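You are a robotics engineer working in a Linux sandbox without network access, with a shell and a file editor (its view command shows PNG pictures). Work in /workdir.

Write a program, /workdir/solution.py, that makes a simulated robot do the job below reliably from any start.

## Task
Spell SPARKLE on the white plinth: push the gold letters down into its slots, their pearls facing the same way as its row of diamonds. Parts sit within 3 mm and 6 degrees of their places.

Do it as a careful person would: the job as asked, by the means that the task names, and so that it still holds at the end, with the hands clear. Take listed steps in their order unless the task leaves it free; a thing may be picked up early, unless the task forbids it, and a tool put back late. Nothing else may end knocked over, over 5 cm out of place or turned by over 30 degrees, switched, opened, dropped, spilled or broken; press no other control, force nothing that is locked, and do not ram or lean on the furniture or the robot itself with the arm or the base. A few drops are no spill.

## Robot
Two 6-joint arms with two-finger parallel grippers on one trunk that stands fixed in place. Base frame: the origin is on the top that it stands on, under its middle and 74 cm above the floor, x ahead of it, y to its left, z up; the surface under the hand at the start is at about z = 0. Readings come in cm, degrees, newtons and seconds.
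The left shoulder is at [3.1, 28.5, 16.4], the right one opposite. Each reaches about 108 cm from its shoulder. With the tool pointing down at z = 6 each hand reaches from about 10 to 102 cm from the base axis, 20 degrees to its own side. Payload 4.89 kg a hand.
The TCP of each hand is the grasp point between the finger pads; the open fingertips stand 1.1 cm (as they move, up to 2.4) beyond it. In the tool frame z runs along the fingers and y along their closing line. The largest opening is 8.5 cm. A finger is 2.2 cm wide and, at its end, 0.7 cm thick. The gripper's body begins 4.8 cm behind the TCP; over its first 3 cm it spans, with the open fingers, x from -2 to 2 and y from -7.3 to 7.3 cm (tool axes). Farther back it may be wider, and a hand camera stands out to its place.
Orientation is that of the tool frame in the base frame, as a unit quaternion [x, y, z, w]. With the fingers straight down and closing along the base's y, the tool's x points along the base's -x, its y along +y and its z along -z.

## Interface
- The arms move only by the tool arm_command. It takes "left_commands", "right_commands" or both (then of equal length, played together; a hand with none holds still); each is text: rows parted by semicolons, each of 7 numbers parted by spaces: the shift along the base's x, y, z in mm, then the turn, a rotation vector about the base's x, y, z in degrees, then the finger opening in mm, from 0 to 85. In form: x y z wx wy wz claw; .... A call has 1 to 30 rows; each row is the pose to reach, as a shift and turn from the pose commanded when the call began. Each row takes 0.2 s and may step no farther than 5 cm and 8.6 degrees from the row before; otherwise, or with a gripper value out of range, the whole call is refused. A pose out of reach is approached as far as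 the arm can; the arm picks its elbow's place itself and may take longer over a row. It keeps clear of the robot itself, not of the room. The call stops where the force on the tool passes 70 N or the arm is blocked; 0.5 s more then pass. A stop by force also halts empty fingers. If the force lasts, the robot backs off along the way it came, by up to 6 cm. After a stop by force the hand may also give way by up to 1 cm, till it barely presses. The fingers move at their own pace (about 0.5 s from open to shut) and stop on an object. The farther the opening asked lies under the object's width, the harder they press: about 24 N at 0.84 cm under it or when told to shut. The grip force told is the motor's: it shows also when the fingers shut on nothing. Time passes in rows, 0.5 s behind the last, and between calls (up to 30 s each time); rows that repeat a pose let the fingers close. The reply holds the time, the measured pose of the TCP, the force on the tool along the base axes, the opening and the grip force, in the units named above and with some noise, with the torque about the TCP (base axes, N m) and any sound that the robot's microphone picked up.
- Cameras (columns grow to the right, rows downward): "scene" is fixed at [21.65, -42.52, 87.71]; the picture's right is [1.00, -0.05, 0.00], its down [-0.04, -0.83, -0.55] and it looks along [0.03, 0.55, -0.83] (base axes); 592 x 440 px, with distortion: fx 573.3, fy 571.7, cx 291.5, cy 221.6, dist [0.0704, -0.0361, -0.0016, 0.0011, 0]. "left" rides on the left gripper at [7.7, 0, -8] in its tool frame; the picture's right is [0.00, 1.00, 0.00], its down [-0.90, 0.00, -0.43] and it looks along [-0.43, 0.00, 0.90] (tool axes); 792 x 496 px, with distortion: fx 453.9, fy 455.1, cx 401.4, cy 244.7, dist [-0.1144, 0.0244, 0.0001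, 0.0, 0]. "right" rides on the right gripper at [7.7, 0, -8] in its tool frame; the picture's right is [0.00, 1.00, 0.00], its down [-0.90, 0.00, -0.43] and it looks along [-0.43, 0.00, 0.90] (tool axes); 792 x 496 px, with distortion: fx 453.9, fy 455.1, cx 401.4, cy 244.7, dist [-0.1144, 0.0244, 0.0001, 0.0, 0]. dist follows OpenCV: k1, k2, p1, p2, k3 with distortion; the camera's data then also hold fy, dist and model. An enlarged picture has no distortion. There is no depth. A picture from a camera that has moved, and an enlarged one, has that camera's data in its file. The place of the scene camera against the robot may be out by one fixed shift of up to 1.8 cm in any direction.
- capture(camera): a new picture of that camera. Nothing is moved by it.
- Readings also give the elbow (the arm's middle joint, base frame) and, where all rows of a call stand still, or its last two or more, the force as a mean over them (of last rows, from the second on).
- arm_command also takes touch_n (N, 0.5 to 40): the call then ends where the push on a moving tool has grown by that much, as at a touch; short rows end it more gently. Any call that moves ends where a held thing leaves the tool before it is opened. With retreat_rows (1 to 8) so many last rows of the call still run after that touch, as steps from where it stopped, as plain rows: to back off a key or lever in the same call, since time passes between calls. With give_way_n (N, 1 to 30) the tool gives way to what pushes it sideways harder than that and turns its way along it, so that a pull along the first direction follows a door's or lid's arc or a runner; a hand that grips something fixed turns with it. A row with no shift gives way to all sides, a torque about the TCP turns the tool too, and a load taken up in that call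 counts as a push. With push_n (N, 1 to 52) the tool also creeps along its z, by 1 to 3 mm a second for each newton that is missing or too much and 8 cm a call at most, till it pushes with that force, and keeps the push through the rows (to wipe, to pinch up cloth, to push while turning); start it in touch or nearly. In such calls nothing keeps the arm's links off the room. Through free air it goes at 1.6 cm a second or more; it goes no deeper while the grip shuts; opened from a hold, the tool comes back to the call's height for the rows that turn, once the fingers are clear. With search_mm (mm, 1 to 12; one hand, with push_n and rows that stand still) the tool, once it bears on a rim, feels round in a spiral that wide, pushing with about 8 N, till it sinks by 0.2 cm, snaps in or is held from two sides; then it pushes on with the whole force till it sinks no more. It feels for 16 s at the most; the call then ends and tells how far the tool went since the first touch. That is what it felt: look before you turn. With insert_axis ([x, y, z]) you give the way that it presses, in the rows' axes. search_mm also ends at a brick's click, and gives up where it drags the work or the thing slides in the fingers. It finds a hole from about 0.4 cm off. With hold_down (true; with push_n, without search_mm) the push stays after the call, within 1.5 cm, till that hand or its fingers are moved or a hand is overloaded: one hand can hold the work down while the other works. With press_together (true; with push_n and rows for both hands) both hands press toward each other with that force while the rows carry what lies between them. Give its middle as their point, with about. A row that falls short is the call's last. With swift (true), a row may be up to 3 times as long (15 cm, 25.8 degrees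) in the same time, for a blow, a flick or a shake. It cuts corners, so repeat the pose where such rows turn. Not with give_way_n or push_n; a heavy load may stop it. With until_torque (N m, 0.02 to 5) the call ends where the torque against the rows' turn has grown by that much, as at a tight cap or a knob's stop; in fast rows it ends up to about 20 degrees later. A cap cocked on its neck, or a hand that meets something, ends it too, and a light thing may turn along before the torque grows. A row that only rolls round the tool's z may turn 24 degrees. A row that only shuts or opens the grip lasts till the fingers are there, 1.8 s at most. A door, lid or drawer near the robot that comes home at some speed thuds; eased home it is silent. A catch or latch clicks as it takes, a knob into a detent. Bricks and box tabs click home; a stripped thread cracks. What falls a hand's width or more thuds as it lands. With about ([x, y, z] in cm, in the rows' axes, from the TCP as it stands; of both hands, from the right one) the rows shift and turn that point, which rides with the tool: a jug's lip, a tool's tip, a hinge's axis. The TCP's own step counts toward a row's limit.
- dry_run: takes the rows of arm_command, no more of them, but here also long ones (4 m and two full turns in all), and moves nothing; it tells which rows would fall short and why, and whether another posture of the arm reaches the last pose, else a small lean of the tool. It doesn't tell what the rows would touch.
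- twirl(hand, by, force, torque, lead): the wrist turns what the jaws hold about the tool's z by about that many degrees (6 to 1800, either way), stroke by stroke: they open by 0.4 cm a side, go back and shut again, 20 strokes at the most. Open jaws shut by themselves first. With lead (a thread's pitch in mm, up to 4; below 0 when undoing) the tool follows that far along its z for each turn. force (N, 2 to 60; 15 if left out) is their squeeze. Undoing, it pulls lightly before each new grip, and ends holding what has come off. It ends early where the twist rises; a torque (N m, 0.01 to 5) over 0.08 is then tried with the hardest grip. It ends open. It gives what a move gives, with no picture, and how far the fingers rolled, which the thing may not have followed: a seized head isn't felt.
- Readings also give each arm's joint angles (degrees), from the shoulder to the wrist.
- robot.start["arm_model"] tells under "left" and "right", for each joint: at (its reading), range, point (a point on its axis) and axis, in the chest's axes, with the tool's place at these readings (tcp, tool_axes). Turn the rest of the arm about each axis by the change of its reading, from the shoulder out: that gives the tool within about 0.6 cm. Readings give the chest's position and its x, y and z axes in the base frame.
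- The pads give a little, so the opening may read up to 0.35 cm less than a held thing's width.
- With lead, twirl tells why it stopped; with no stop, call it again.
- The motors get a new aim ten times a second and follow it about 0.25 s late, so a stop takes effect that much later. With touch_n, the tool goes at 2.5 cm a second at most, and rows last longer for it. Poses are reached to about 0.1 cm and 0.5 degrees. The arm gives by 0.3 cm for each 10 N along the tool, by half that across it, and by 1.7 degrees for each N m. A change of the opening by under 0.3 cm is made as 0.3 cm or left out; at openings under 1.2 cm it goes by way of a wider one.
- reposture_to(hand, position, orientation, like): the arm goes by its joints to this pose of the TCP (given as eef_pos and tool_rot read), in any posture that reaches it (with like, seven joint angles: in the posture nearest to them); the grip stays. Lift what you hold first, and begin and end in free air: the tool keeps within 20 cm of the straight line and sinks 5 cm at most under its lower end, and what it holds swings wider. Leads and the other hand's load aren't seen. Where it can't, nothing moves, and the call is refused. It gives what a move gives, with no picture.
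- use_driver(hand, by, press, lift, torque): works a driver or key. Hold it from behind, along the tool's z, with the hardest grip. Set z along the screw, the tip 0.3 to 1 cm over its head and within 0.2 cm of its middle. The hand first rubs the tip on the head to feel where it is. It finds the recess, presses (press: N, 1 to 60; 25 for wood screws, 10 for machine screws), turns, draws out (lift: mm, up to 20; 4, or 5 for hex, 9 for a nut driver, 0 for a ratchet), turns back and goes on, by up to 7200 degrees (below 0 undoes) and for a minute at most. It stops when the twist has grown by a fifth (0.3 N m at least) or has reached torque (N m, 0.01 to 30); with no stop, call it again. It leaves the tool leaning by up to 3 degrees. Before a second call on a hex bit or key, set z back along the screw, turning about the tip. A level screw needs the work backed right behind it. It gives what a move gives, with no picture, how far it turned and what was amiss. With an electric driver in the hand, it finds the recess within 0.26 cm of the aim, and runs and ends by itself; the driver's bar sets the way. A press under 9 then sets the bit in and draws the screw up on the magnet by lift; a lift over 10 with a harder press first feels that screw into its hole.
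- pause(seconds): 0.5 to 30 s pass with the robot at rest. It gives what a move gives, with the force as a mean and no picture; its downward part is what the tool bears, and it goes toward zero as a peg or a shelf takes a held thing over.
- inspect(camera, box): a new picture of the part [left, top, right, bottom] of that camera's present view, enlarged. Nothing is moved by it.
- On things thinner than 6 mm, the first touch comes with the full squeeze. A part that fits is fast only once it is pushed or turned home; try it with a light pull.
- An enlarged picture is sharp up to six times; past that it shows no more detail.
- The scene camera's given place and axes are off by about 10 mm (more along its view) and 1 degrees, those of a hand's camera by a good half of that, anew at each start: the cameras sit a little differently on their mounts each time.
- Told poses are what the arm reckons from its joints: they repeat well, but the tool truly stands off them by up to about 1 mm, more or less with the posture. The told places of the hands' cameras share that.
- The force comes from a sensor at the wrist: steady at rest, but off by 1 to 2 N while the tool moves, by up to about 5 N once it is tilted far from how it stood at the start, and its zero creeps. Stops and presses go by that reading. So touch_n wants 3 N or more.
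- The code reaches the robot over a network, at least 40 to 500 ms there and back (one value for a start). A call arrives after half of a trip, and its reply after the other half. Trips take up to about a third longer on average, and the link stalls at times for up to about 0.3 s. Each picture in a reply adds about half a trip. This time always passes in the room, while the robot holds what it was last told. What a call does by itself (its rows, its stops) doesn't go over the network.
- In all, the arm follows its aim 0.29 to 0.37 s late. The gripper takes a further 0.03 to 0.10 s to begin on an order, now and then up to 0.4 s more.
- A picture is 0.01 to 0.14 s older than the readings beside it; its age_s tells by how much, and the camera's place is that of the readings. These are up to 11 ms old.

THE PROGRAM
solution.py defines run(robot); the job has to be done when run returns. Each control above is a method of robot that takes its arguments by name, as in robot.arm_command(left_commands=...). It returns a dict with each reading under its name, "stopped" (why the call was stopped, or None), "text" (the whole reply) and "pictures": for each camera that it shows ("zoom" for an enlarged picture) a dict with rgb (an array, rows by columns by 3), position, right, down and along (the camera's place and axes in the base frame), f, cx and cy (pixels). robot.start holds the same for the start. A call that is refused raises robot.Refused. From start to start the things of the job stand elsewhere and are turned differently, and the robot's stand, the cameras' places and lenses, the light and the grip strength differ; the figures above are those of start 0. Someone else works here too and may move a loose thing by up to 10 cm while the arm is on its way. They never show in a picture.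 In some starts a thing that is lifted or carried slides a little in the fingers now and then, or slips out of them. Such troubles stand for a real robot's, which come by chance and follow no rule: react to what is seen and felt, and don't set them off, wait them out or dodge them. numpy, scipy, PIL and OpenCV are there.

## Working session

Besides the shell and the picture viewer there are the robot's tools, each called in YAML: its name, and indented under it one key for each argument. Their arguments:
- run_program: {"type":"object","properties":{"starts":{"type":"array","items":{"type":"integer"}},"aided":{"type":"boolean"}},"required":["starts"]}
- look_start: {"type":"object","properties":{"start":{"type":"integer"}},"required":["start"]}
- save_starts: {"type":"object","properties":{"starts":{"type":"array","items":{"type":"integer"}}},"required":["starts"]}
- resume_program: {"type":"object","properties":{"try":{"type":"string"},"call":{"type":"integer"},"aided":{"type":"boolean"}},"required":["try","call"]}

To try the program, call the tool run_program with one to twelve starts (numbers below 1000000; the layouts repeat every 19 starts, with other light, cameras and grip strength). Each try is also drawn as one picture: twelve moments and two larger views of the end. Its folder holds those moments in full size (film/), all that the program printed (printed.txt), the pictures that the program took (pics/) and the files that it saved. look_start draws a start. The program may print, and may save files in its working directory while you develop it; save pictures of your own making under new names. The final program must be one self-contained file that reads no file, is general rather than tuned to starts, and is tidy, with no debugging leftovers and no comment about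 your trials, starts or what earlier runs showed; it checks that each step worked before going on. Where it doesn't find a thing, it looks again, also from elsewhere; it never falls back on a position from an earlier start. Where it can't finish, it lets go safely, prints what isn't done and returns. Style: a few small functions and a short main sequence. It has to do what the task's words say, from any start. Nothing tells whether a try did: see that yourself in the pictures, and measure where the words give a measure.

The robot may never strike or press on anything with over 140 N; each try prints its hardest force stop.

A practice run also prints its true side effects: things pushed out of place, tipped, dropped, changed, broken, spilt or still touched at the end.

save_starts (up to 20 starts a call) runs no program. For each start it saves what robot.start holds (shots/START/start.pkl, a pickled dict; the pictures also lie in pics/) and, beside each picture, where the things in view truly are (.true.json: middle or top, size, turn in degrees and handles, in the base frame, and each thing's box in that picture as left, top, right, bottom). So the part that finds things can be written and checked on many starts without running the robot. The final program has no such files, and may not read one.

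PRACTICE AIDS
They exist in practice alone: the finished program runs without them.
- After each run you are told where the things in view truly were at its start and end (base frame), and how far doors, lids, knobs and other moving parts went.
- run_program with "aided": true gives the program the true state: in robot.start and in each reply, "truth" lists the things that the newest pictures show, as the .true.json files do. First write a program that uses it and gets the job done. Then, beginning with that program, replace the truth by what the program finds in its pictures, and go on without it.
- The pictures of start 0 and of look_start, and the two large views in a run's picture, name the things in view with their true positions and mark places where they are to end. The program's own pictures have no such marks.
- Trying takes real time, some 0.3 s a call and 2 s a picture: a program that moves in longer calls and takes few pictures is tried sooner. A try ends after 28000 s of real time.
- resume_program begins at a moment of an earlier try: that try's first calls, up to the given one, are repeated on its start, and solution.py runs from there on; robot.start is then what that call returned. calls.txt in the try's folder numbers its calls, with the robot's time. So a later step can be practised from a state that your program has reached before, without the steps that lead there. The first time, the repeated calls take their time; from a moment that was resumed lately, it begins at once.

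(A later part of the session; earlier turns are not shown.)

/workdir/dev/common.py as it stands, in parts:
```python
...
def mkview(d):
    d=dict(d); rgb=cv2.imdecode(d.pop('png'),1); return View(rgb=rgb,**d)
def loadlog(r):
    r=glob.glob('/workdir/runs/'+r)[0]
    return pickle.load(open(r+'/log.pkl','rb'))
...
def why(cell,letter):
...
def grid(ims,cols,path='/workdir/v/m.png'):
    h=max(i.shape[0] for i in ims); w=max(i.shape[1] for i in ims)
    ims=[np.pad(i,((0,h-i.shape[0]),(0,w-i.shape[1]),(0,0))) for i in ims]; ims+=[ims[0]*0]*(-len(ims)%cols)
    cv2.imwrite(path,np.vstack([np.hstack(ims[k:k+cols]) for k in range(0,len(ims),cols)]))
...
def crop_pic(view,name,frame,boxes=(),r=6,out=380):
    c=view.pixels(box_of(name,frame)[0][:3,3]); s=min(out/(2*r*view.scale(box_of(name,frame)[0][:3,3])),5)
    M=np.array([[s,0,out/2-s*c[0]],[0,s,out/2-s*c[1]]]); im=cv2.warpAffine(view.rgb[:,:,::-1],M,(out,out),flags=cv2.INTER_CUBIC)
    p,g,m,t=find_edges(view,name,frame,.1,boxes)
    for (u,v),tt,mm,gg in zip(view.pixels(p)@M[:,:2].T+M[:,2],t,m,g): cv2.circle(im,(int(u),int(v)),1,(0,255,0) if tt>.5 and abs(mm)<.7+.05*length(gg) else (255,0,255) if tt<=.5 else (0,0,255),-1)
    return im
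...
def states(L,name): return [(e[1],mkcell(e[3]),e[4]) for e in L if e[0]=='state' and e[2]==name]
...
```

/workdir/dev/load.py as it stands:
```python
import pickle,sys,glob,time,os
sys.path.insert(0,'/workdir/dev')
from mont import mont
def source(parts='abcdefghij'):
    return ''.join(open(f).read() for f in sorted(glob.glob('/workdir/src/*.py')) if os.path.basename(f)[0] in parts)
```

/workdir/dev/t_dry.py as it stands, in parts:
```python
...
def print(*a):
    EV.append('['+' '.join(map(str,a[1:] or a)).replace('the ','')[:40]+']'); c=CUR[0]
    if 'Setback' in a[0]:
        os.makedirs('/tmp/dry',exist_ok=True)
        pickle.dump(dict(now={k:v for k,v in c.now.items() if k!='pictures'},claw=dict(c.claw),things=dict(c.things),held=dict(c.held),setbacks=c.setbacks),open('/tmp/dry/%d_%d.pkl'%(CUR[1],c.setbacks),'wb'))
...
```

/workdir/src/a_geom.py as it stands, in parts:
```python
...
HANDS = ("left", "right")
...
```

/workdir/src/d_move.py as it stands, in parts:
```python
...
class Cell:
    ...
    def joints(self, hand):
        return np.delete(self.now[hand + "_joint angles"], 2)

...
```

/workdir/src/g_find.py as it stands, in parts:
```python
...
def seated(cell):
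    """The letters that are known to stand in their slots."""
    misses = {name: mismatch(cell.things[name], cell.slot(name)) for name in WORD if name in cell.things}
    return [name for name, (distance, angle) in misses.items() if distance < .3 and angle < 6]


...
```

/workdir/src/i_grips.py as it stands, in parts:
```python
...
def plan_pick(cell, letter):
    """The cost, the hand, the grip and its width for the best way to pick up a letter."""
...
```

View /workdir/runs/016_start34/film.png

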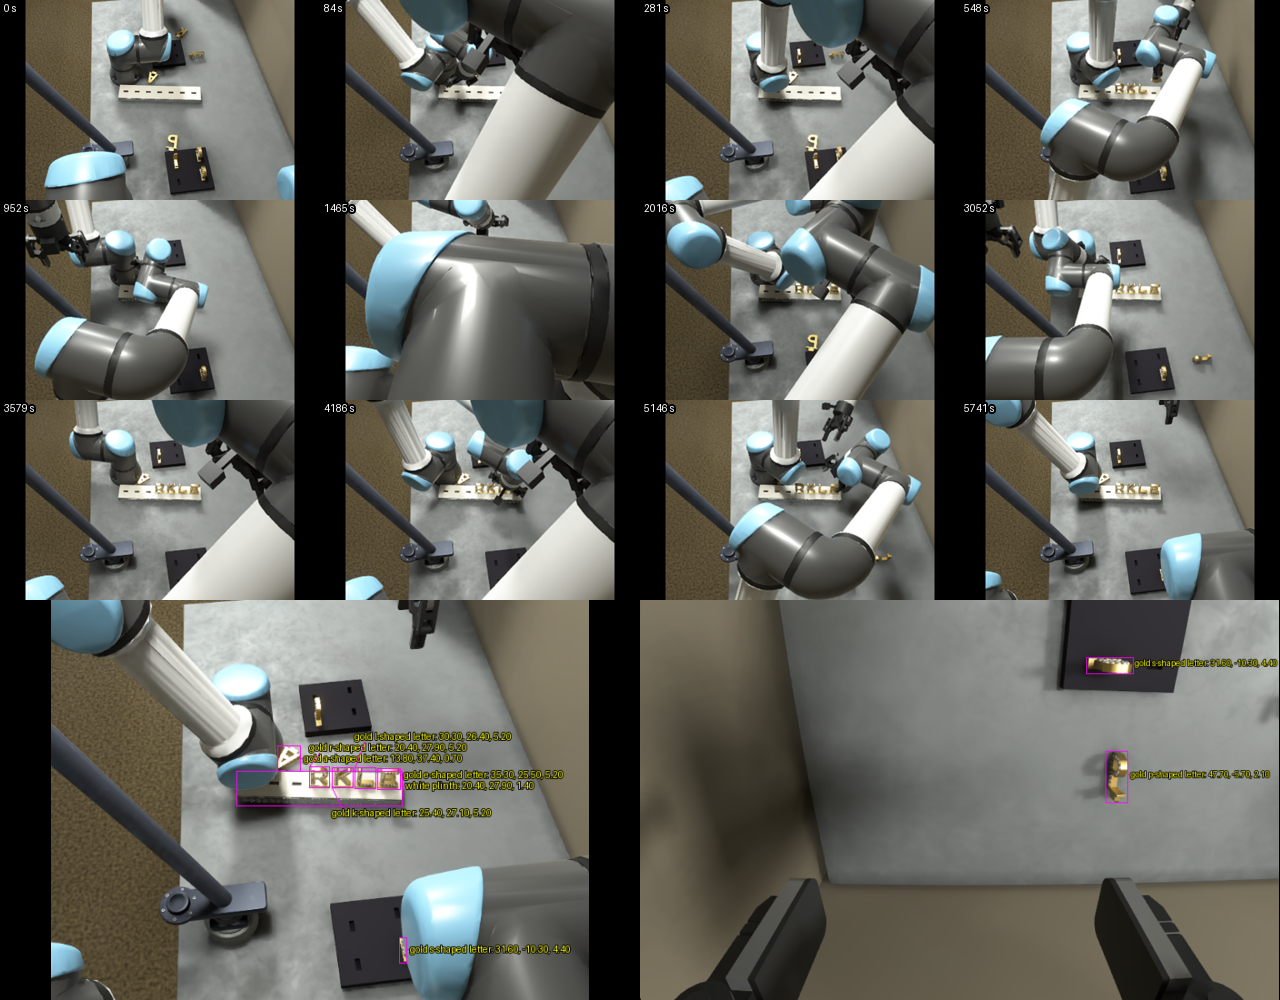

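```bash
cd /workdir/dev; cat > t_a.py <<'E'
exec(open('/workdir/dev/common.py').read())
L=loadlog('016_start34')
F=states(L,'fetch')
for call,c,_ in F[:5]:
    print(call, seated(c), plan_pick(c,'A')[:2], [c.joints(h).round() for h in HANDS])
c=F[0][1]; why(c,'A')
print(c.things['A'].round(2))
c=F[4][1]; why(c,'A')
E
timeout 300 python3 t_a.py; timeout 200 python3 t_dry.py 15 34
```

```text
86 [] (np.float64(5.339035584209051), 'left') [array([ -14.,    8.,  109.,   98.,  108., -166.]), array([30., -5., 50., 45., 90., -0.])]
111 ['R'] (inf, None) [array([ 119.,  -27.,  149.,   88.,  147., -126.]), array([  68.,   32.,   78.,  110.,   90., -103.])]
147 ['R', 'K'] (inf, None) [array([ 29., -25.,  60.,  35.,  89.,  -1.]), array([ 64.,  34.,  77., 112.,  90.,  73.])]
170 ['R', 'K', 'L'] (inf, None) [array([ -24.,   -2.,  114.,   74.,   80., -124.]), array([  61.,   34.,   75.,  110.,   90., -110.])]
204 ['R', 'K', 'L', 'E'] (inf, None) [array([-30.,   6., 111.,  68.,  74., -90.]), array([ 57.,  36.,  72., 108.,  91.,  66.])]
A left table 114 things 84 ik 18
    [ 4.8 14.6 57.3  2.1  3.9  3.6  7. ] [-12. -14. 155. 110. 107. 154.] [-0.54  0.18 -0.82] 7.2 1.22 [ True  True  True]
    [ 5.  14.5 57.3  2.1  4.   3.7  7. ] [-12. -14. 155. 109. 107. 154.] [-0.54  0.18 -0.82] 7.2 1.42 [ True  True  True]
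    [ 4.8 15.3 57.2  1.9  3.9  3.5  6.8] [ -7. -13. 155. 112. 109. 151.] [-0.51  0.26 -0.82] 7.2 1.05 [ True  True  True]
    [ 5.  15.3 57.2  1.9  4.   3.6  6.8] [ -7. -14. 155. 111. 109. 151.] [-0.51  0.26 -0.82] 7.2 1.25 [ True  True  True]
    [ 4.8 15.9 57.2  1.8  4.   3.5  6.7] [ -4. -13. 155. 113. 110. 148.] [-0.48  0.31 -0.82] 7.2 1.13 [ True  True  True]
    [ 5.  15.9 57.2  1.8  4.1  3.7  6.7] [ -4. -13. 155. 113. 110. 148.] [-0.48  0.31 -0.82] 7.2 1.33 [ True  True  True]
A right table 114 things 84 ik 72
    [ 1.6  1.8  3.1 60.2 51.5 25.8 12.9] [ 58.  53.  73. 120.  40.  83.] [-0.68  0.35 -0.64] 7.2 1.4 [ True  True  True]
    [ 1.6  1.7  3.2 60.8 53.8 25.7 12.8] [ 58.  55.  67. 110.  41.  74.] [-0.71  0.28 -0.64] 7.2 1.48 [ True  True  True]
    [ 5.  -0.   2.8 60.6 50.6 25.9 11.9] [ 61.  50.  75. 128.  55. -84.] [-0.48  0.31 -0.82] 7.2 1.33 [ True  True  True]
    [ 5.  -0.   2.4 60.6 50.6 25.9 11.9] [ 61.  50.  75. 128.  55.  96.] [-0.48  0.31 -0.82] 7.2 1.33 [ True  True  True]
    [ 4.8 -0.1  2.8 60.6 50.6 25.9 11.9] [ 61.  50.  75. 128.  55. -84.] [-0.48  0.31 -0.82] 7.2 1.13 [ True  True  True]
    [ 4.8 -0.1  2.4 60.6 50.6 25.9 11.9] [ 61.  50.  75. 128.  55.  96.] [-0.48  0.31 -0.82] 7.2 1.13 [ True  True  True]
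[[ 0.89  0.   -0.46 19.11]
 [-0.46  0.   -0.89 40.09]
 [ 0.    1.    0.    0.68]
 [ 0.    0.    0.    1.  ]]
A left table 114 things 75 ik 9
    [ 4.8 14.6 57.3  2.1  3.9  3.6  7. ] [-12. -14. 155. 110. 107. 154.] [-0.54  0.18 -0.82] 7.2 1.22 [ True  True  True]
    [ 5.  14.5 57.3  2.1  4.   3.7  7. ] [-12. -14. 155. 109. 107. 154.] [-0.54  0.18 -0.82] 7.2 1.42 [ True  True  True]
    [ 4.8 15.3 57.2  1.9  3.9  3.5  6.8] [ -7. -13. 155. 112. 109. 151.] [-0.51  0.26 -0.82] 7.2 1.05 [ True  True  True]
    [ 5.  15.3 57.2  1.9  4.   3.6  6.8] [ -7. -14. 155. 111. 109. 151.] [-0.51  0.26 -0.82] 7.2 1.25 [ True  True  True]
    [ 1.6 18.  57.4  2.2  9.5  6.8  6.4] [ -5.   2. 147. 103. 110. -18.] [-0.71  0.28 -0.64] 7.2 1.48 [ True  True  True]
    [ 4.8 15.3 57.2  0.   3.9  3.5  5.8] [ -7. -13. 155. 112. 109. -29.] [-0.51  0.26 -0.82] 7.2 1.05 [ True  True  True]
A right table 114 things 75 ik 63
    [ 1.6  1.7  3.2 60.8 53.8 25.7 12.8] [ 58.  55.  67. 110.  41.  74.] [-0.71  0.28 -0.64] 7.2 1.48 [ True  True  True]
    [ 5.  -0.3  2.9 61.1 52.3 25.8 11.9] [ 62.  51.  71. 121.  55. -91.] [-0.51  0.26 -0.82] 7.2 1.25 [ True  True  True]
    [ 5.  -0.3  2.  61.1 52.3 25.8 11.9] [ 62.  51.  71. 121.  55.  89.] [-0.51  0.26 -0.82] 7.2 1.25 [ True  True  True]
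    [ 4.8 -0.3  2.9 61.1 52.2 25.8 11.9] [ 62.  51.  71. 121.  55. -91.] [-0.51  0.26 -0.82] 7.2 1.05 [ True  True  True]
    [ 4.8 -0.3  2.  61.1 52.2 25.8 11.9] [ 62.  51.  71. 121.  55.  89.] [-0.51  0.26 -0.82] 7.2 1.05 [ True  True  True]
    [ 4.8 -0.6  3.4 61.7 54.6 25.7 11.9] [  62.   53.   65.  112.   56. -101.] [-0.54  0.18 -0.82] 7.2 1.22 [ True  True  True]
15 survey | R:r ins-r | K:l pass ins-r nowatch | L:r ins-r | E:l pass ins-r SHOVE [no letter lay within fingers' reach] survey respawn A | S:r ins-r | P:l pass ins-r | A:l pass ins-r check2 [SPARKLE stands complete.] cpu 32
34 survey | R:r NAN ins-r | K:l pass ins-r nowatch | L:r ins-r | E:l pass ins-r SHOVE [no letter lay within fingers' reach] survey respawn A | S:r ins-r | P:l pass ins-r | A:l pass ins-r check2 [SPARKLE stands complete.] cpu 27
```

```bash
cd /workdir; grep -v -E "fit |^[a-z]|measure_hold|sight_slot|held|recognise|examine|stand|relocate" runs/016_start28/trace.txt | grep -v -E "   [SPRLET] at|plinth at" | cut -c1-230 | head -120
```

```text
   0    0.0  > survey
  20   40.3   > calibrate left
  30   67.9      mount (P([0.11, -0.56, -0.06] r[-0.7, 0.1, -0.1]) P([29.7, 24.01, 2.8] r[-0.0, 0.0, 146.9]) 0.71)
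  30   67.9   > calibrate right
  40   92.4      mount (P([-0.04, -0.45, 0.71] r[0.2, -0.3, -0.1]) P([29.53, 23.97, 2.8] r[0.0, 0.0, 146.6]) 0.29)
  40   92.4   > find_front
  42   98.7    = diamond_evidence -2.28 cpu 0.0
  44  105.4    = diamond_evidence 1.36 cpu 0.0
  64  161.1     A at [27.37, 54.2, 4.33] yaw -90.8 tilt 1 | true [27.4, 54.2, 4.4] -92.0 0
  64  161.1     K at [33.71, 60.86, 2.03] yaw -158.1 tilt 95 | true [33.7, 60.9, 2.1] 172.0 94
  64  161.1  > fetch
  64  161.1     plan A (0.71 left P([-0.0, -0.1, 4.31] r[180.0, 0.0, 0.0]) 1.20) cpu 1.0
  64  161.1   > pick A left P([-0.0, -0.1, 4.31] r[180.0, 0.0, 0.0]) 1.20
  70  187.2      closed 1.2 want 1.20
  72  191.0  > insert left
  83  214.3    STOP stopped in row 16 (left hand): the force on the tool changed by as much as was asked; the commanded pose now lies on the row's line, as far along as the tool got [[0.1, -1.5, 1.5], [1.7, 1.4, -2.1]]
  87  219.3  > fetch
  87  219.3     plan R (1.39 right P([0.0, 1.71, 0.34] r[69.3, -69.3, 69.3]) 4.40) cpu 1.4
  87  219.3   > pick R right P([0.0, 1.71, 0.34] r[69.3, -69.3, 69.3]) 4.40
  93  233.9      closed 4.4 want 4.40
  96  238.0  > hand_over right
  96  238.0   = plan_handover (P([-0.0, -0.1, 5.01] r[0.0, 180.0, 0.0]) 1.20 P([37.97, 17.0, 18.57] r[11.7, 57.6, 151.6])) cpu 1.2
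 104  261.7     closed 1.2 want 1.20
 106  266.0  > insert left
 118  291.0    STOP stopped in row 16 (left hand): the force on the tool changed by as much as was asked; the commanded pose now lies on the row's line, as far along as the tool got [[-0.2, 0.3, 1.3], [1.2, 0.9, -1.5]]
 122  296.3  > fetch
 122  296.3     plan K (4.85 left P([2.09, -0.1, 3.49] r[0.0, -60.0, 0.0]) 1.20) cpu 0.6
 122  296.3     plan L (0.51 right P([-1.4, -0.1, 4.31] r[180.0, 0.0, 0.0]) 1.20) cpu 1.2
 122  296.3   > pick L right P([-1.4, -0.1, 4.31] r[180.0, 0.0, 0.0]) 1.20
 128  311.5      closed 1.2 want 1.20
 130  315.4  > insert right
 142  339.5    STOP stopped in row 16 (right hand): the force on the tool changed by as much as was asked; the commanded pose now lies on the row's line, as far along as the tool got [[0.5, 0.5, 0.2], [-0.3, 0.0, 1.4]]
 146  344.7  > fetch
 146  344.7     plan K (7.16 left P([2.09, -0.1, 3.49] r[0.0, -60.0, 0.0]) 1.20) cpu 0.2
 146  344.7     plan E (0.41 left P([-0.7, -0.1, 5.01] r[0.0, 180.0, 0.0]) 1.20) cpu 1.9
 146  344.7   > pick E left P([-0.7, -0.1, 5.01] r[0.0, 180.0, 0.0]) 1.20
 152  358.1      closed 1.2 want 1.20
 154  362.0  > insert left
 166  387.4    STOP stopped in row 17 (left hand): the force on the tool changed by as much as was asked; the commanded pose now lies on the row's line, as far along as the tool got [[0.6, -0.3, 1.0], [0.0, -0.1, 0.1]]
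 170  392.8  > fetch
 170  392.8     plan K (4.98 left P([2.09, -0.1, 3.49] r[0.0, -60.0, 0.0]) 1.20) cpu 0.2
 170  392.8   > pick K left P([2.09, -0.1, 3.49] r[0.0, -60.0, 0.0]) 1.20
 175  405.4     STOP stopped in row 15 (left hand): the force on the tool changed by as much as was asked; the commanded pose now lies on the row's line, as far along as the tool got [[-0.7, -0.5, 0.2], [-0.2, -0.1, 0.1]]
Setback: the left hand met something
 177  409.3  > survey
 207  476.6     A at [25.42, 26.68, 5.2] yaw -33.2 tilt 0 | true [25.4, 26.7, 5.2] -35.0 0
 207  476.6     K at [33.85, 60.82, 1.97] yaw 173.8 tilt 94 | true [33.7, 60.9, 2.1] 172.0 94
 207  476.6  > fetch
 207  476.6     plan K (inf None None None) cpu 0.1
 207  476.6   > shove K
 210  503.5     STOP stopped in row 21 (left hand): the force on the tool changed by as much as was asked; the commanded pose now lies on the row's line, as far along as the tool got [[2.0, 0.3, 1.2], [0.1, 0.4, 0.2]]
Setback: the left hand met something
 212  507.8  > survey
 242  578.1     A at [25.4, 26.64, 5.2] yaw -33.3 tilt 0 | true [25.4, 26.7, 5.2] -35.0 0
 242  578.1     K at [33.89, 60.76, 1.94] yaw -172.6 tilt 95 | true [33.7, 60.9, 2.1] 172.0 94
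 242  578.1  > fetch
 242  578.1     plan K (inf None None None) cpu 0.0
 242  578.1   > shove K
Setback: no letter lay within the fingers' reach
 242  578.1  > survey
 270  675.6     A at [25.36, 26.67, 5.2] yaw -33.3 tilt 0 | true [25.4, 26.7, 5.2] -35.0 0
 270  675.6     K at [33.89, 60.76, 1.94] yaw -172.6 tilt 95 | true [33.7, 60.9, 2.1] 172.0 94
 270  675.6  > fetch
 270  675.6     plan K (inf None None None) cpu 0.1
 270  675.6   > shove K
Setback: no letter lay within the fingers' reach
 270  675.6  > survey
 296  758.6     A at [25.36, 26.65, 5.2] yaw -33.4 tilt 0 | true [25.4, 26.7, 5.2] -35.0 0
 296  758.6     K at [33.89, 60.76, 1.94] yaw -172.6 tilt 95 | true [33.7, 60.9, 2.1] 172.0 94
 296  758.6  > fetch
 296  758.6     plan K (inf None None None) cpu 0.0
 296  758.6   > shove K
 299  781.3     STOP stopped in row 21 (left hand): the force on the tool changed by as much as was asked; the commanded pose now lies on the row's line, as far along as the tool got [[1.7, -0.3, 1.2], [0.7, 1.6, -1.4]]
Setback: the left hand met something
 301  785.6  > survey
 331  853.1     A at [25.36, 26.67, 5.2] yaw -33.4 tilt 0 | true [25.4, 26.7, 5.2] -35.0 0
 331  853.1     K at [33.75, 60.77, 1.88] yaw -178.7 tilt 94 | true [33.7, 60.9, 2.1] 172.0 94
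 331  853.1  > fetch
 331  853.1     plan K (inf None None None) cpu 0.1
 331  853.1   > shove K
Setback: no letter lay within the fingers' reach
 331  853.1  > survey
 356  933.8     A at [25.42, 26.77, 5.2] yaw -33.4 tilt 0 | true [25.4, 26.7, 5.2] -35.0 0
 356  933.8     K at [33.75, 60.77, 1.88] yaw -178.7 tilt 94 | true [33.7, 60.9, 2.1] 172.0 94
 356  933.8  > fetch
 356  933.8     plan K (inf None None None) cpu 0.1
 356  933.8   > shove K
 361  968.5     STOP stopped in row 4 (left hand): the force on the tool changed by as much as was asked; the commanded pose now lies on the row's line, as far along as the tool got [[-0.7, 0.4, 1.1], [-0.1, 0.6, -0.2]]
Setback: the left hand met something
 363  972.8  > survey
 395 1055.0     A at [25.41, 26.66, 5.2] yaw -33.2 tilt 0 | true [25.4, 26.7, 5.2] -35.0 0
 395 1055.0     K at [33.11, 60.85, 1.92] yaw -149.2 tilt 93 | true [33.2, 60.8, 2.1] 169.0 94
 395 1055.0  > fetch
 395 1055.0     plan K (inf None None None) cpu 0.1
 395 1055.0   > shove K
 398 1080.2     STOP stopped in row 21 (left hand): the force on the tool changed by as much as was asked; the commanded pose now lies on the row's line, as far along as the tool got [[1.5, 0.5, 1.2], [-0.3, 1.5, 0.3]]
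Setback: the left hand met something
 400 1084.4  > survey
 432 1177.6     A at [25.4, 26.66, 5.2] yaw -33.2 tilt 0 | true [25.4, 26.7, 5.2] -35.0 0
 432 1177.6     K at [33.22, 60.76, 2.0] yaw -164.8 tilt 94 | true [33.2, 60.8, 2.1] 169.0 94
 432 1177.6  > fetch
 432 1177.6     plan K (inf None None None) cpu 0.0
 432 1177.6   > shove K
 435 1199.3     STOP stopped in row 4 (left hand): the force on the tool changed by as much as was asked; the commanded pose now lies on the row's line, as far along as the tool got [[3.8, 0.5, 4.2], [-0.6, 1.2, -0.4]]
Setback: the left hand met something
 437 1203.4  > survey
 470 1290.8     A at [25.51, 26.71, 5.2] yaw -33.1 tilt 0 | true [25.4, 26.7, 5.2] -35.0 0
 470 1290.8     K at [33.27, 60.75, 1.96] yaw 166.0 tilt 95 | true [33.2, 60.8, 2.1] 169.0 94
 470 1290.8  > fetch
 470 1290.8     plan K (inf None None None) cpu 0.1
 470 1290.8   > shove K
 473 1311.3     STOP stopped in row 5 (left hand): the force on the tool changed by as much as was asked; the commanded pose now lies on the row's line, as far along as the tool got [[1.7, 0.9, 0.6], [-0.6, 1.6, -0.1]]
Setback: the left hand met something
 475 1315.2  > survey
 508 1415.1     A at [25.39, 26.65, 5.2] yaw -33.4 tilt 0 | true [25.4, 26.7, 5.2] -35.0 0
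 508 1415.1     K at [34.59, 60.63, 2.08] yaw -153.9 tilt 94 | true [34.4, 60.6, 2.1] 170.0 94
 508 1415.1  > fetch
 508 1415.1     plan K (inf None None None) cpu 0.0
 508 1415.1   > shove K
 512 1440.6     STOP stopped in row 6 (left hand): the force on the tool changed by as much as was asked; the commanded pose now lies on the row's line, as far along as the tool got [[2.2, -0.1, 0.0], [-0.2, 2.3, -0.5]]
```

```bash
cd /workdir; grep -v -E "fit |^[a-z]|measure_hold|sight_slot|held|recognise|examine|relocate|STOP" runs/016_start36/trace.txt | cut -c1-200 | head -130
```

```text
   1    2.3  > survey
  24   48.9   > calibrate left
  32   67.3      mount (P([-0.01, -0.23, 0.18] r[0.8, -0.2, -0.0]) P([27.46, 25.43, 2.8] r[0.0, -0.0, 163.6]) 0.50)
  32   67.3   > calibrate right
  41   89.9      mount (P([0.18, 0.2, -0.13] r[1.0, -0.2, 0.8]) P([27.54, 25.33, 2.8] r[0.0, -0.0, 163.2]) 0.58)
  41   89.9   > find_stands [10]
  41   89.9   > find_front
  43   95.8    = diamond_evidence -2.73 cpu 0.0
  46  103.2    = diamond_evidence 2.02 cpu 0.0
  77  198.2     plinth at [27.49, 25.26, 1.4] yaw -17.0 tilt 0 | true [27.6, 25.4, 1.4] -17.0 0
  77  198.2     stand 1 at [26.91, -7.49, 1.0] yaw 89.8 tilt 0 | true [26.8, 51.4, 1.0] -97.0 0
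  77  198.2     stand 2 at [26.71, 51.56, 1.0] yaw 82.8 tilt 0
  77  198.2     K at [31.77, 55.3, 4.46] yaw -96.8 tilt 1 | true [31.8, 55.2, 4.4] -97.0 0
  77  198.2     E at [30.92, 48.1, 4.44] yaw -97.1 tilt 0 | true [30.9, 48.1, 4.4] -97.0 0
  77  198.2     S at [36.04, -16.39, 3.56] yaw -112.7 tilt 0 | true [36.1, -16.3, 3.6] -113.0 0
  77  198.2     P at [22.47, -11.93, 4.46] yaw -90.0 tilt 0 | true [22.5, -11.9, 4.4] -90.0 0
  77  198.2     T at [21.68, 47.63, 4.33] yaw 83.5 tilt 0 | true [21.7, 47.6, 4.4] -97.0 0
  77  198.2     A at [22.57, 54.8, 4.42] yaw -97.2 tilt 1 | true [22.6, 54.7, 4.4] -97.0 0
  77  198.2     L at [13.41, -9.76, 0.58] yaw 88.5 tilt 93 | true [13.5, -9.7, 0.6] 89.0 92
  77  198.2  > fetch
  77  198.2     plan A (2.64 left P([-1.21, -0.1, 6.09] r[173.9, 0.0, 46.6]) 1.20) cpu 0.7
  77  198.2     plan K (0.47 left P([-0.7, -0.1, 4.31] r[0.0, 180.0, 0.0]) 1.20) cpu 1.1
  77  198.2   > pick K left P([-0.7, -0.1, 4.31] r[0.0, 180.0, 0.0]) 1.20
  84  220.7      closed 1.2 want 1.20
  86  224.0  > insert left
 101  246.5  > fetch
 101  246.5     plan A (4.04 left P([-1.21, -0.1, 6.09] r[173.9, 0.0, 46.6]) 1.20) cpu 0.2
 101  246.5     plan L (1.73 right P([0.0, -1.95, -0.07] r[-54.3, 54.3, 77.6]) 4.40) cpu 0.7
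 101  246.5   > pick L right P([0.0, -1.95, -0.07] r[-54.3, 54.3, 77.6]) 4.40
 107  259.6      closed 4.4 want 4.40
 110  263.1  > hand_over right
 110  263.1   = plan_handover (P([-1.4, -0.1, 5.01] r[0.0, 180.0, 0.0]) 1.20 P([31.27, 21.12, 17.92] r[-54.1, 15.4, 8.0])) cpu 0.5
 118  281.1     closed 1.2 want 1.20
 120  284.6  > insert left
 136  309.5  > fetch
 136  309.5     plan A (4.02 left P([-1.21, -0.1, 6.09] r[173.9, 0.0, 46.6]) 1.20) cpu 0.2
 136  309.5     plan E (0.48 left P([-1.32, -0.1, 4.93] r[0.0, 165.0, 0.0]) 1.20) cpu 1.8
 136  309.5   > pick E left P([-1.32, -0.1, 4.93] r[0.0, 165.0, 0.0]) 1.20
 142  322.9      closed 1.2 want 1.20
 144  326.2  > insert left
 159  347.6  > fetch
 159  347.6     plan A (4.02 left P([-1.21, -0.1, 6.09] r[173.9, 0.0, 46.6]) 1.20) cpu 0.2
 159  347.6   > pick A left P([-1.21, -0.1, 6.09] r[173.9, 0.0, 46.6]) 1.20
 165  359.6      closed 1.2 want 1.20
 167  362.8  > hand_over left
 167  362.8   = plan_handover (P([0.31, -0.1, 1.2] r[127.3, 0.0, -127.3]) 1.35 P([36.47, 27.52, 17.53] r[-4.3, -42.2, -95.1])) cpu 0.8
 174  376.8     closed 1.4 want 1.35
 176  380.5  > hand_over right
 176  380.5   = plan_handover (P([0.62, -0.1, 5.63] r[-0.0, -165.0, -0.0]) 1.20 P([35.55, 23.92, 17.69] r[-44.0, -37.8, -108.1])) cpu 0.7
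 184  396.7     closed 1.2 want 1.20
 186  400.2  > insert left
 202  426.5  > fetch
 202  426.5     plan S (0.44 right P([-0.0, -0.1, 5.01] r[180.0, 0.0, 0.0]) 1.20) cpu 2.3
 202  426.5   > pick S right P([-0.0, -0.1, 5.01] r[180.0, 0.0, 0.0]) 1.20
 208  438.8      closed 1.2 want 1.20
 210  442.3  > insert right
 227  474.0  > fetch
 227  474.0     plan P (0.49 right P([-1.32, -0.1, 4.93] r[178.5, 0.0, 23.5]) 1.20) cpu 2.1
 227  474.0   > pick P right P([-1.32, -0.1, 4.93] r[178.5, 0.0, 23.5]) 1.20
 233  486.4      closed 1.2 want 1.20
 235  489.8  > insert right
 239  504.6   SHORT P([-7.12, 11.61, 24.95] r[-106.1, 67.4, -56.0]) t: 504.6
 253  521.7  > fetch
Setback: no letter lay within the fingers' reach
 253  521.7  > survey
 275  559.5   > find_stands [10]
 288  613.3    SHORT P([-17.65, 5.51, 46.4] r[-142.8, -109.6, 0.0]) t: 613.3
 325  733.6     plinth at [27.5, 25.35, 1.4] yaw -16.8 tilt 0 | true [27.6, 25.4, 1.4] -17.0 0
 325  733.6     T at [21.68, 47.63, 4.33] yaw 83.5 tilt 0 | true [21.7, 47.6, 4.4] -97.0 0
 325  733.6     K at [32.28, 23.9, 5.2] yaw -16.8 tilt 0 | true [32.4, 24.0, 5.2] -17.0 0
 325  733.6     L at [37.07, 22.45, 5.2] yaw -16.8 tilt 0 | true [37.2, 22.5, 5.2] -17.0 0
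 325  733.6     E at [41.85, 21.0, 5.2] yaw -16.8 tilt 0 | true [42.0, 21.1, 5.2] -17.0 0
 325  733.6     A at [22.71, 26.79, 5.2] yaw -16.8 tilt 0 | true [22.8, 26.8, 5.2] -16.0 0
 325  733.6     S at [13.14, 29.69, 5.2] yaw -16.8 tilt 0 | true [13.2, 29.6, 5.2] -17.0 0
 325  733.6     P at [17.92, 28.24, 5.2] yaw -16.8 tilt 0 | true [18.0, 28.2, 5.2] -16.0 0
 325  733.6     stand 1 at [26.94, -7.61, 1.0] yaw 89.4 tilt 0 | true [26.7, 51.4, 1.0] -97.0 0
 325  733.6     stand 2 at [26.72, 51.38, 1.0] yaw 82.7 tilt 0
 325  733.6  > fetch
Setback: no letter lay within the fingers' reach
 325  733.6  > survey
 351  789.2   > find_stands [10]
 364  833.2     plinth at [27.48, 25.36, 1.4] yaw -16.8 tilt 0 | true [27.6, 25.4, 1.4] -17.0 0
 364  833.2     T at [21.68, 47.63, 4.33] yaw 83.5 tilt 0 | true [21.7, 47.6, 4.4] -97.0 0
 364  833.2     K at [32.26, 23.92, 5.2] yaw -16.8 tilt 0 | true [32.4, 24.0, 5.2] -17.0 0
 364  833.2     L at [37.05, 22.47, 5.2] yaw -16.8 tilt 0 | true [37.2, 22.5, 5.2] -17.0 0
 364  833.2     E at [41.84, 21.03, 5.2] yaw -16.8 tilt 0 | true [42.0, 21.1, 5.2] -17.0 0
 364  833.2     A at [22.69, 26.81, 5.2] yaw -16.8 tilt 0 | true [22.8, 26.8, 5.2] -16.0 0
 364  833.2     S at [13.12, 29.7, 5.2] yaw -16.8 tilt 0 | true [13.2, 29.6, 5.2] -17.0 0
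 364  833.2     P at [17.9, 28.26, 5.2] yaw -16.8 tilt 0 | true [18.0, 28.2, 5.2] -16.0 0
 364  833.2     stand 1 at [26.94, 51.36, 1.0] yaw 82.8 tilt 0 | true [26.7, 51.4, 1.0] -97.0 0
 364  833.2     stand 2 at [26.86, -7.53, 1.0] yaw 89.5 tilt 0
 364  833.2     R at [31.4, -3.13, 4.43] yaw -90.7 tilt 0 | true [31.4, -3.1, 4.4] -90.0 0
 364  833.2  > fetch
 364  833.2     plan R (0.42 right P([-0.7, -0.1, 5.01] r[180.0, 0.0, 0.0]) 1.20) cpu 2.9
 364  833.2   > pick R right P([-0.7, -0.1, 5.01] r[180.0, 0.0, 0.0]) 1.20
 370  848.6      closed 1.2 want 1.20
 372  851.9  > insert right
 376  866.3   SHORT P([13.61, 18.33, 16.55] r[-106.1, 67.4, -56.0]) t: 866.3
 393  900.6  > check_word
 397  907.7  > leave
SPARKLE stands complete.
 399  914.4  END cpu 132
```

```bash
cd /workdir; grep -v -E "fit |^[a-z]|measure_hold|sight_slot|held|recognise|examine|relocate" runs/016_start28/trace.txt | grep -v -E "   [SPRLETA] at|plinth at" | cut -c1-170 | sed -n '8,14p;150,230p'; grep -E "recognise|examine" runs/016_start36/trace.txt | cut -c1-150; cd dev; cat > t_a.py <<'E'
exec(open('/workdir/dev/common.py').read())
L=loadlog('016_start28')
V=[e for e in L if e[0]=='view' and 170<e[1]<208 and ('examine' in e[2] or 'pick' in e[2])]
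c=states(L,'fetch')[5][1]
print([ (e[1],e[2]) for e in V]); print(c.things['K'].round(2))
grid([crop_pic(mkview(e[3]),'K',c.things['K'],r=10) for e in V][:8],4)
E
timeout 200 python3 t_a.py
```

```text
  42   98.7    = diamond_evidence -2.28 cpu 0.0
  44  105.4    = diamond_evidence 1.36 cpu 0.0
  64  161.1     stand 1 at [32.1, -7.54, 1.0] yaw 90.2 tilt 0 | true [31.8, 51.3, 1.0] -92.0 0
  64  161.1     stand 2 at [32.01, 51.01, 1.0] yaw 88.1 tilt 0
  64  161.1     K at [33.71, 60.86, 2.03] yaw -158.1 tilt 95 | true [33.7, 60.9, 2.1] 172.0 94
  64  161.1  > fetch
  64  161.1     plan A (0.71 left P([-0.0, -0.1, 4.31] r[180.0, 0.0, 0.0]) 1.20) cpu 1.0
 550 1543.9     plan K (inf None None None) cpu 0.0
 550 1543.9   > shove K
 553 1561.9     STOP stopped in row 3 (left hand): the force on the tool changed by as much as was asked; the commanded pose now lies on the row's line, as far along as t
Setback: the left hand met something
 555 1565.9  > survey
 579 1627.1   > find_stands [10]
 585 1641.8     stand 1 at [32.22, 51.15, 1.0] yaw 88.8 tilt 0 | true [31.9, 51.2, 1.0] -92.0 0
 585 1641.8     stand 2 at [32.11, -7.57, 1.0] yaw 90.3 tilt 0
 585 1641.8     K at [36.17, 60.5, 2.03] yaw 162.0 tilt 94 | true [36.2, 60.5, 2.1] 170.0 94
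 585 1641.8  > fetch
 585 1641.8     plan K (inf None None None) cpu 0.1
 585 1641.8   > shove K
 589 1665.9     STOP stopped in row 3 (left hand): the force on the tool changed by as much as was asked; the commanded pose now lies on the row's line, as far along as t
Setback: the left hand met something
 591 1670.0  > survey
 613 1715.3   > find_stands [10]
 620 1735.4     stand 1 at [32.24, 51.19, 1.0] yaw 88.5 tilt 0 | true [31.9, 51.2, 1.0] -92.0 0
 620 1735.4     stand 2 at [31.93, -7.64, 1.0] yaw 90.1 tilt 0
 620 1735.4     K at [36.37, 60.4, 1.97] yaw 172.3 tilt 95 | true [36.2, 60.5, 2.1] 170.0 94
 620 1735.4  > fetch
 620 1735.4     plan K (inf None None None) cpu 0.1
 620 1735.4   > shove K
 623 1756.6     STOP stopped in row 3 (left hand): the force on the tool changed by as much as was asked; the commanded pose now lies on the row's line, as far along as t
Setback: the left hand met something
 625 1760.8  > survey
 651 1826.9   > find_stands [10]
 658 1849.8     stand 1 at [32.1, 51.19, 1.0] yaw 88.4 tilt 0 | true [31.9, 51.2, 1.0] -92.0 0
 658 1849.8     stand 2 at [31.99, -7.79, 1.0] yaw 0.2 tilt 0
 658 1849.8     K at [36.37, 60.51, 2.12] yaw 178.4 tilt 94 | true [36.2, 60.5, 2.1] 170.0 94
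 658 1849.8  > fetch
 658 1849.8     plan K (inf None None None) cpu 0.0
 658 1849.8   > shove K
Setback: no letter lay within the fingers' reach
 663 1875.9  > survey
 687 1931.6   > find_stands [10]
 693 1947.8     stand 1 at [32.23, 51.14, 1.0] yaw 88.5 tilt 0 | true [31.9, 51.2, 1.0] -92.0 0
 693 1947.8     stand 2 at [31.98, -7.49, 1.0] yaw 90.1 tilt 0
 693 1947.8     K at [41.51, 59.32, 1.94] yaw -178.3 tilt 94 | true [41.4, 59.4, 2.1] 170.0 94
 693 1947.8  > fetch
 693 1947.8     plan K (2.32 left P([2.33, -0.1, 1.82] r[-0.0, -105.0, -0.0]) 1.35) cpu 0.1
 693 1947.8   > pick K left P([2.33, -0.1, 1.82] r[-0.0, -105.0, -0.0]) 1.35
 699 1961.8      closed 1.4 want 1.35
 701 1965.8  > hand_over left
 701 1965.8   = plan_handover (P([-0.62, -0.1, 5.63] r[178.5, 0.0, 23.5]) 1.20 P([37.92, 11.14, 17.13] r[40.9, -1.4, 97.6])) cpu 0.6
 710 1991.0     closed 1.2 want 1.20
 712 1995.2  > insert right
 725 2026.8    STOP stopped in row 16 (right hand): the force on the tool changed by as much as was asked; the commanded pose now lies on the row's line, as far along as 
 729 2031.9  > fetch
 729 2031.9     plan S (1.52 left P([0.0, 1.71, 0.34] r[69.3, -69.3, 69.3]) 4.40) cpu 1.3
 729 2031.9   > pick S left P([0.0, 1.71, 0.34] r[69.3, -69.3, 69.3]) 4.40
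 736 2052.1      closed 4.4 want 4.40
 739 2056.2  > hand_over left
 739 2056.2   = plan_handover (P([0.62, -0.1, 7.03] r[-0.0, -165.0, -0.0]) 1.20 P([36.36, 1.87, 18.9] r[42.1, -14.0, -42.1])) cpu 0.8
 747 2078.4     closed 1.2 want 1.20
 749 2082.5  > insert right
 762 2117.6    STOP stopped in row 16 (right hand): the force on the tool changed by as much as was asked; the commanded pose now lies on the row's line, as far along as 
 766 2123.0  > fetch
 766 2123.0     plan P (1.48 left P([0.0, 1.71, 0.34] r[69.3, -69.3, 69.3]) 4.40) cpu 1.8
 766 2123.0   > pick P left P([0.0, 1.71, 0.34] r[69.3, -69.3, 69.3]) 4.40
 775 2153.9      closed 4.4 want 4.40
 778 2157.9  > hand_over left
 778 2157.9   = plan_handover (P([-0.78, -0.1, 4.93] r[178.5, 0.0, -23.5]) 1.20 P([40.28, -9.83, 21.35] r[48.8, 4.1, 22.9])) cpu 1.1
 786 2179.7     closed 1.2 want 1.20
 788 2183.8  > insert right
 803 2224.0    STOP stopped in row 17 (right hand): the force on the tool changed by as much as was asked; the commanded pose now lies on the row's line, as far along as 
 807 2229.3  > check_word
 813 2248.8  > leave
SPARKLE stands complete.
 815 2257.2  END cpu 305
  46  103.2   > examine [31.62, 55.26, 4.72] ()
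  52  117.0    = recognise (K P([31.77, 55.34, 2.06] r[0.9, 0.9, -96.8]) True) cpu 2.0
  52  117.0   = examine True cpu 2.2
  52  117.0   > examine [31.53, -3.21, 4.75] [3]
  58  132.2    = recognise (R P([31.49, -3.17, 2.07] r[0.5, -0.5, -90.8]) False) cpu 2.0
  60  139.0    = recognise (R P([31.47, -3.16, 2.04] r[0.3, -0.1, -90.5]) False) cpu 2.3
  62  144.2    = recognise (R P([31.52, -3.16, 2.05] r[0.5, -0.5, -89.6]) False) cpu 2.2
  65  153.7    = recognise (R P([31.51, -3.16, 2.08] r[-0.1, 0.0, -89.6]) False) cpu 2.7
  67  160.2   = examine False cpu 10.0
  67  160.2   > examine [30.94, 48.21, 4.93] [10]
  67  160.2    = recognise (E P([30.94, 48.1, 2.04] r[0.4, -0.4, -97.1]) True) cpu 2.3
  67  160.2   = examine True cpu 2.3
  67  160.2   > examine [36.1, -16.38, 3.41] [10]
  67  160.2    = recognise (S P([36.02, -16.4, 1.16] r[-0.5, -0.1, -112.7]) True) cpu 2.8
  67  160.2   = examine True cpu 2.8
  67  160.2   > examine [22.56, -11.84, 4.65] [10]
  67  160.2    = recognise (P P([18.49, -14.35, 3.88] r[-103.3, -21.6, -88.4]) False) cpu 3.2
  70  174.5    = recognise (P P([22.47, -11.93, 2.06] r[-0.0, -0.2, -90.0]) True) cpu 2.5
  70  174.5   = examine True cpu 5.9
  70  174.5   > examine [21.71, 47.79, 4.72] [11]
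  74  185.7    = recognise (T P([21.69, 47.63, 1.93] r[-0.2, -0.2, 83.5]) True) cpu 2.6
  74  185.7   = examine True cpu 2.8
  74  185.7   > examine [22.56, 54.85, 3.82] [13]
  74  185.7    = recognise (A P([22.57, 54.82, 2.02] r[0.1, 0.4, -96.4]) False) cpu 3.0
  77  198.2    = recognise (A P([22.54, 54.81, 2.02] r[-0.3, 0.7, -97.2]) True) cpu 2.6
  77  198.2   = examine True cpu 5.7
  77  198.2   > examine [15.3, -9.91, 1.23] [14]
  77  198.2    = recognise (L P([15.81, -9.82, 0.7] r[-73.1, -69.6, 67.9]) True) cpu 2.9
  77  198.2   = examine True cpu 2.9
 275  559.5   > examine [31.4, -3.07, 4.87] ()
 285  594.9    = recognise (R P([31.55, -3.21, 1.91] r[0.4, -0.9, -91.4]) False) cpu 2.3
 291  620.4    = recognise (R P([31.48, -3.17, 2.04] r[0.3, -0.6, -89.4]) False) cpu 2.9
 293  626.1    = recognise (R P([31.47, -3.17, 2.05] r[0.3, -0.6, -88.5]) False) cpu 2.4
 295  632.6    = recognise (R P([31.47, -3.16, 2.06] r[0.2, -0.2, -89.5]) False) cpu 2.8
 298  643.5   = examine False cpu 12.7
 298  643.5   > examine [37.57, 19.35, 6.23] [7]
 305  661.4    = recognise (R P([38.65, 20.14, 6.69] r[-106.2, -26.0, 87.2]) False) cpu 2.1
 309  676.3    = recognise (K P([40.88, 21.16, 5.02] r[50.0, -86.1, -71.2]) False) cpu 2.9
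 311  682.3    = recognise None cpu 2.5
 311  682.3   = examine False cpu 8.5
 311  682.3   > examine [34.2, 20.74, 4.04] [12]
 311  682.3    = recognise (K P([39.74, 20.72, 4.42] r[-49.5, -50.3, 44.3]) False) cpu 2.6
 314  694.3    = recognise (K P([34.85, 22.11, 4.47] r[-34.7, 94.4, -55.9]) False) cpu 2.8
 316  701.0    = recognise None cpu 3.0
 316  701.0   = examine False cpu 8.6
 316  701.0   > examine [21.0, 24.67, 3.73] [14]
 316  701.0    = recognise None cpu 2.7
 316  701.0   = examine False cpu 2.7
 316  701.0   > examine [15.84, 26.22, 3.75] [14]
 320  716.9    = recognise (A P([15.0, 27.77, 4.15] r[-90.8, 62.0, -110.1]) False) cpu 2.5
 322  721.9    = recognise (E P([19.34, 27.49, 5.42] r[-36.0, -80.2, 24.4]) False) cpu 2.7
 325  733.6    = recognise None cpu 2.6
 325  733.6   = examine False cpu 8.3
 351  789.2   > examine [31.41, -3.03, 4.9] ()
 359  813.4    = recognise (R P([31.38, -3.14, 1.94] r[-0.4, -0.1, -90.0]) False) cpu 2.1
 362  826.5    = recognise (R P([31.43, -3.14, 2.02] r[0.4, -0.5, -90.5]) False) cpu 2.9
 364  833.2    = recognise (R P([31.42, -3.13, 2.03] r[0.3, -0.3, -90.7]) True) cpu 3.3
 364  833.2   = examine True cpu 10.0
[(173, ('fetch', 'pick')), (203, ('survey', 'examine')), (205, ('survey', 'examine')), (207, ('survey', 'examine'))]
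[[-7.000e-02  1.400e-01 -9.900e-01  3.622e+01]
 [ 1.000e-02  9.900e-01  1.400e-01  6.049e+01]
 [ 1.000e+00  0.000e+00 -7.000e-02  2.150e+00]
 [ 0.000e+00  0.000e+00  0.000e+00  1.000e+00]]
```

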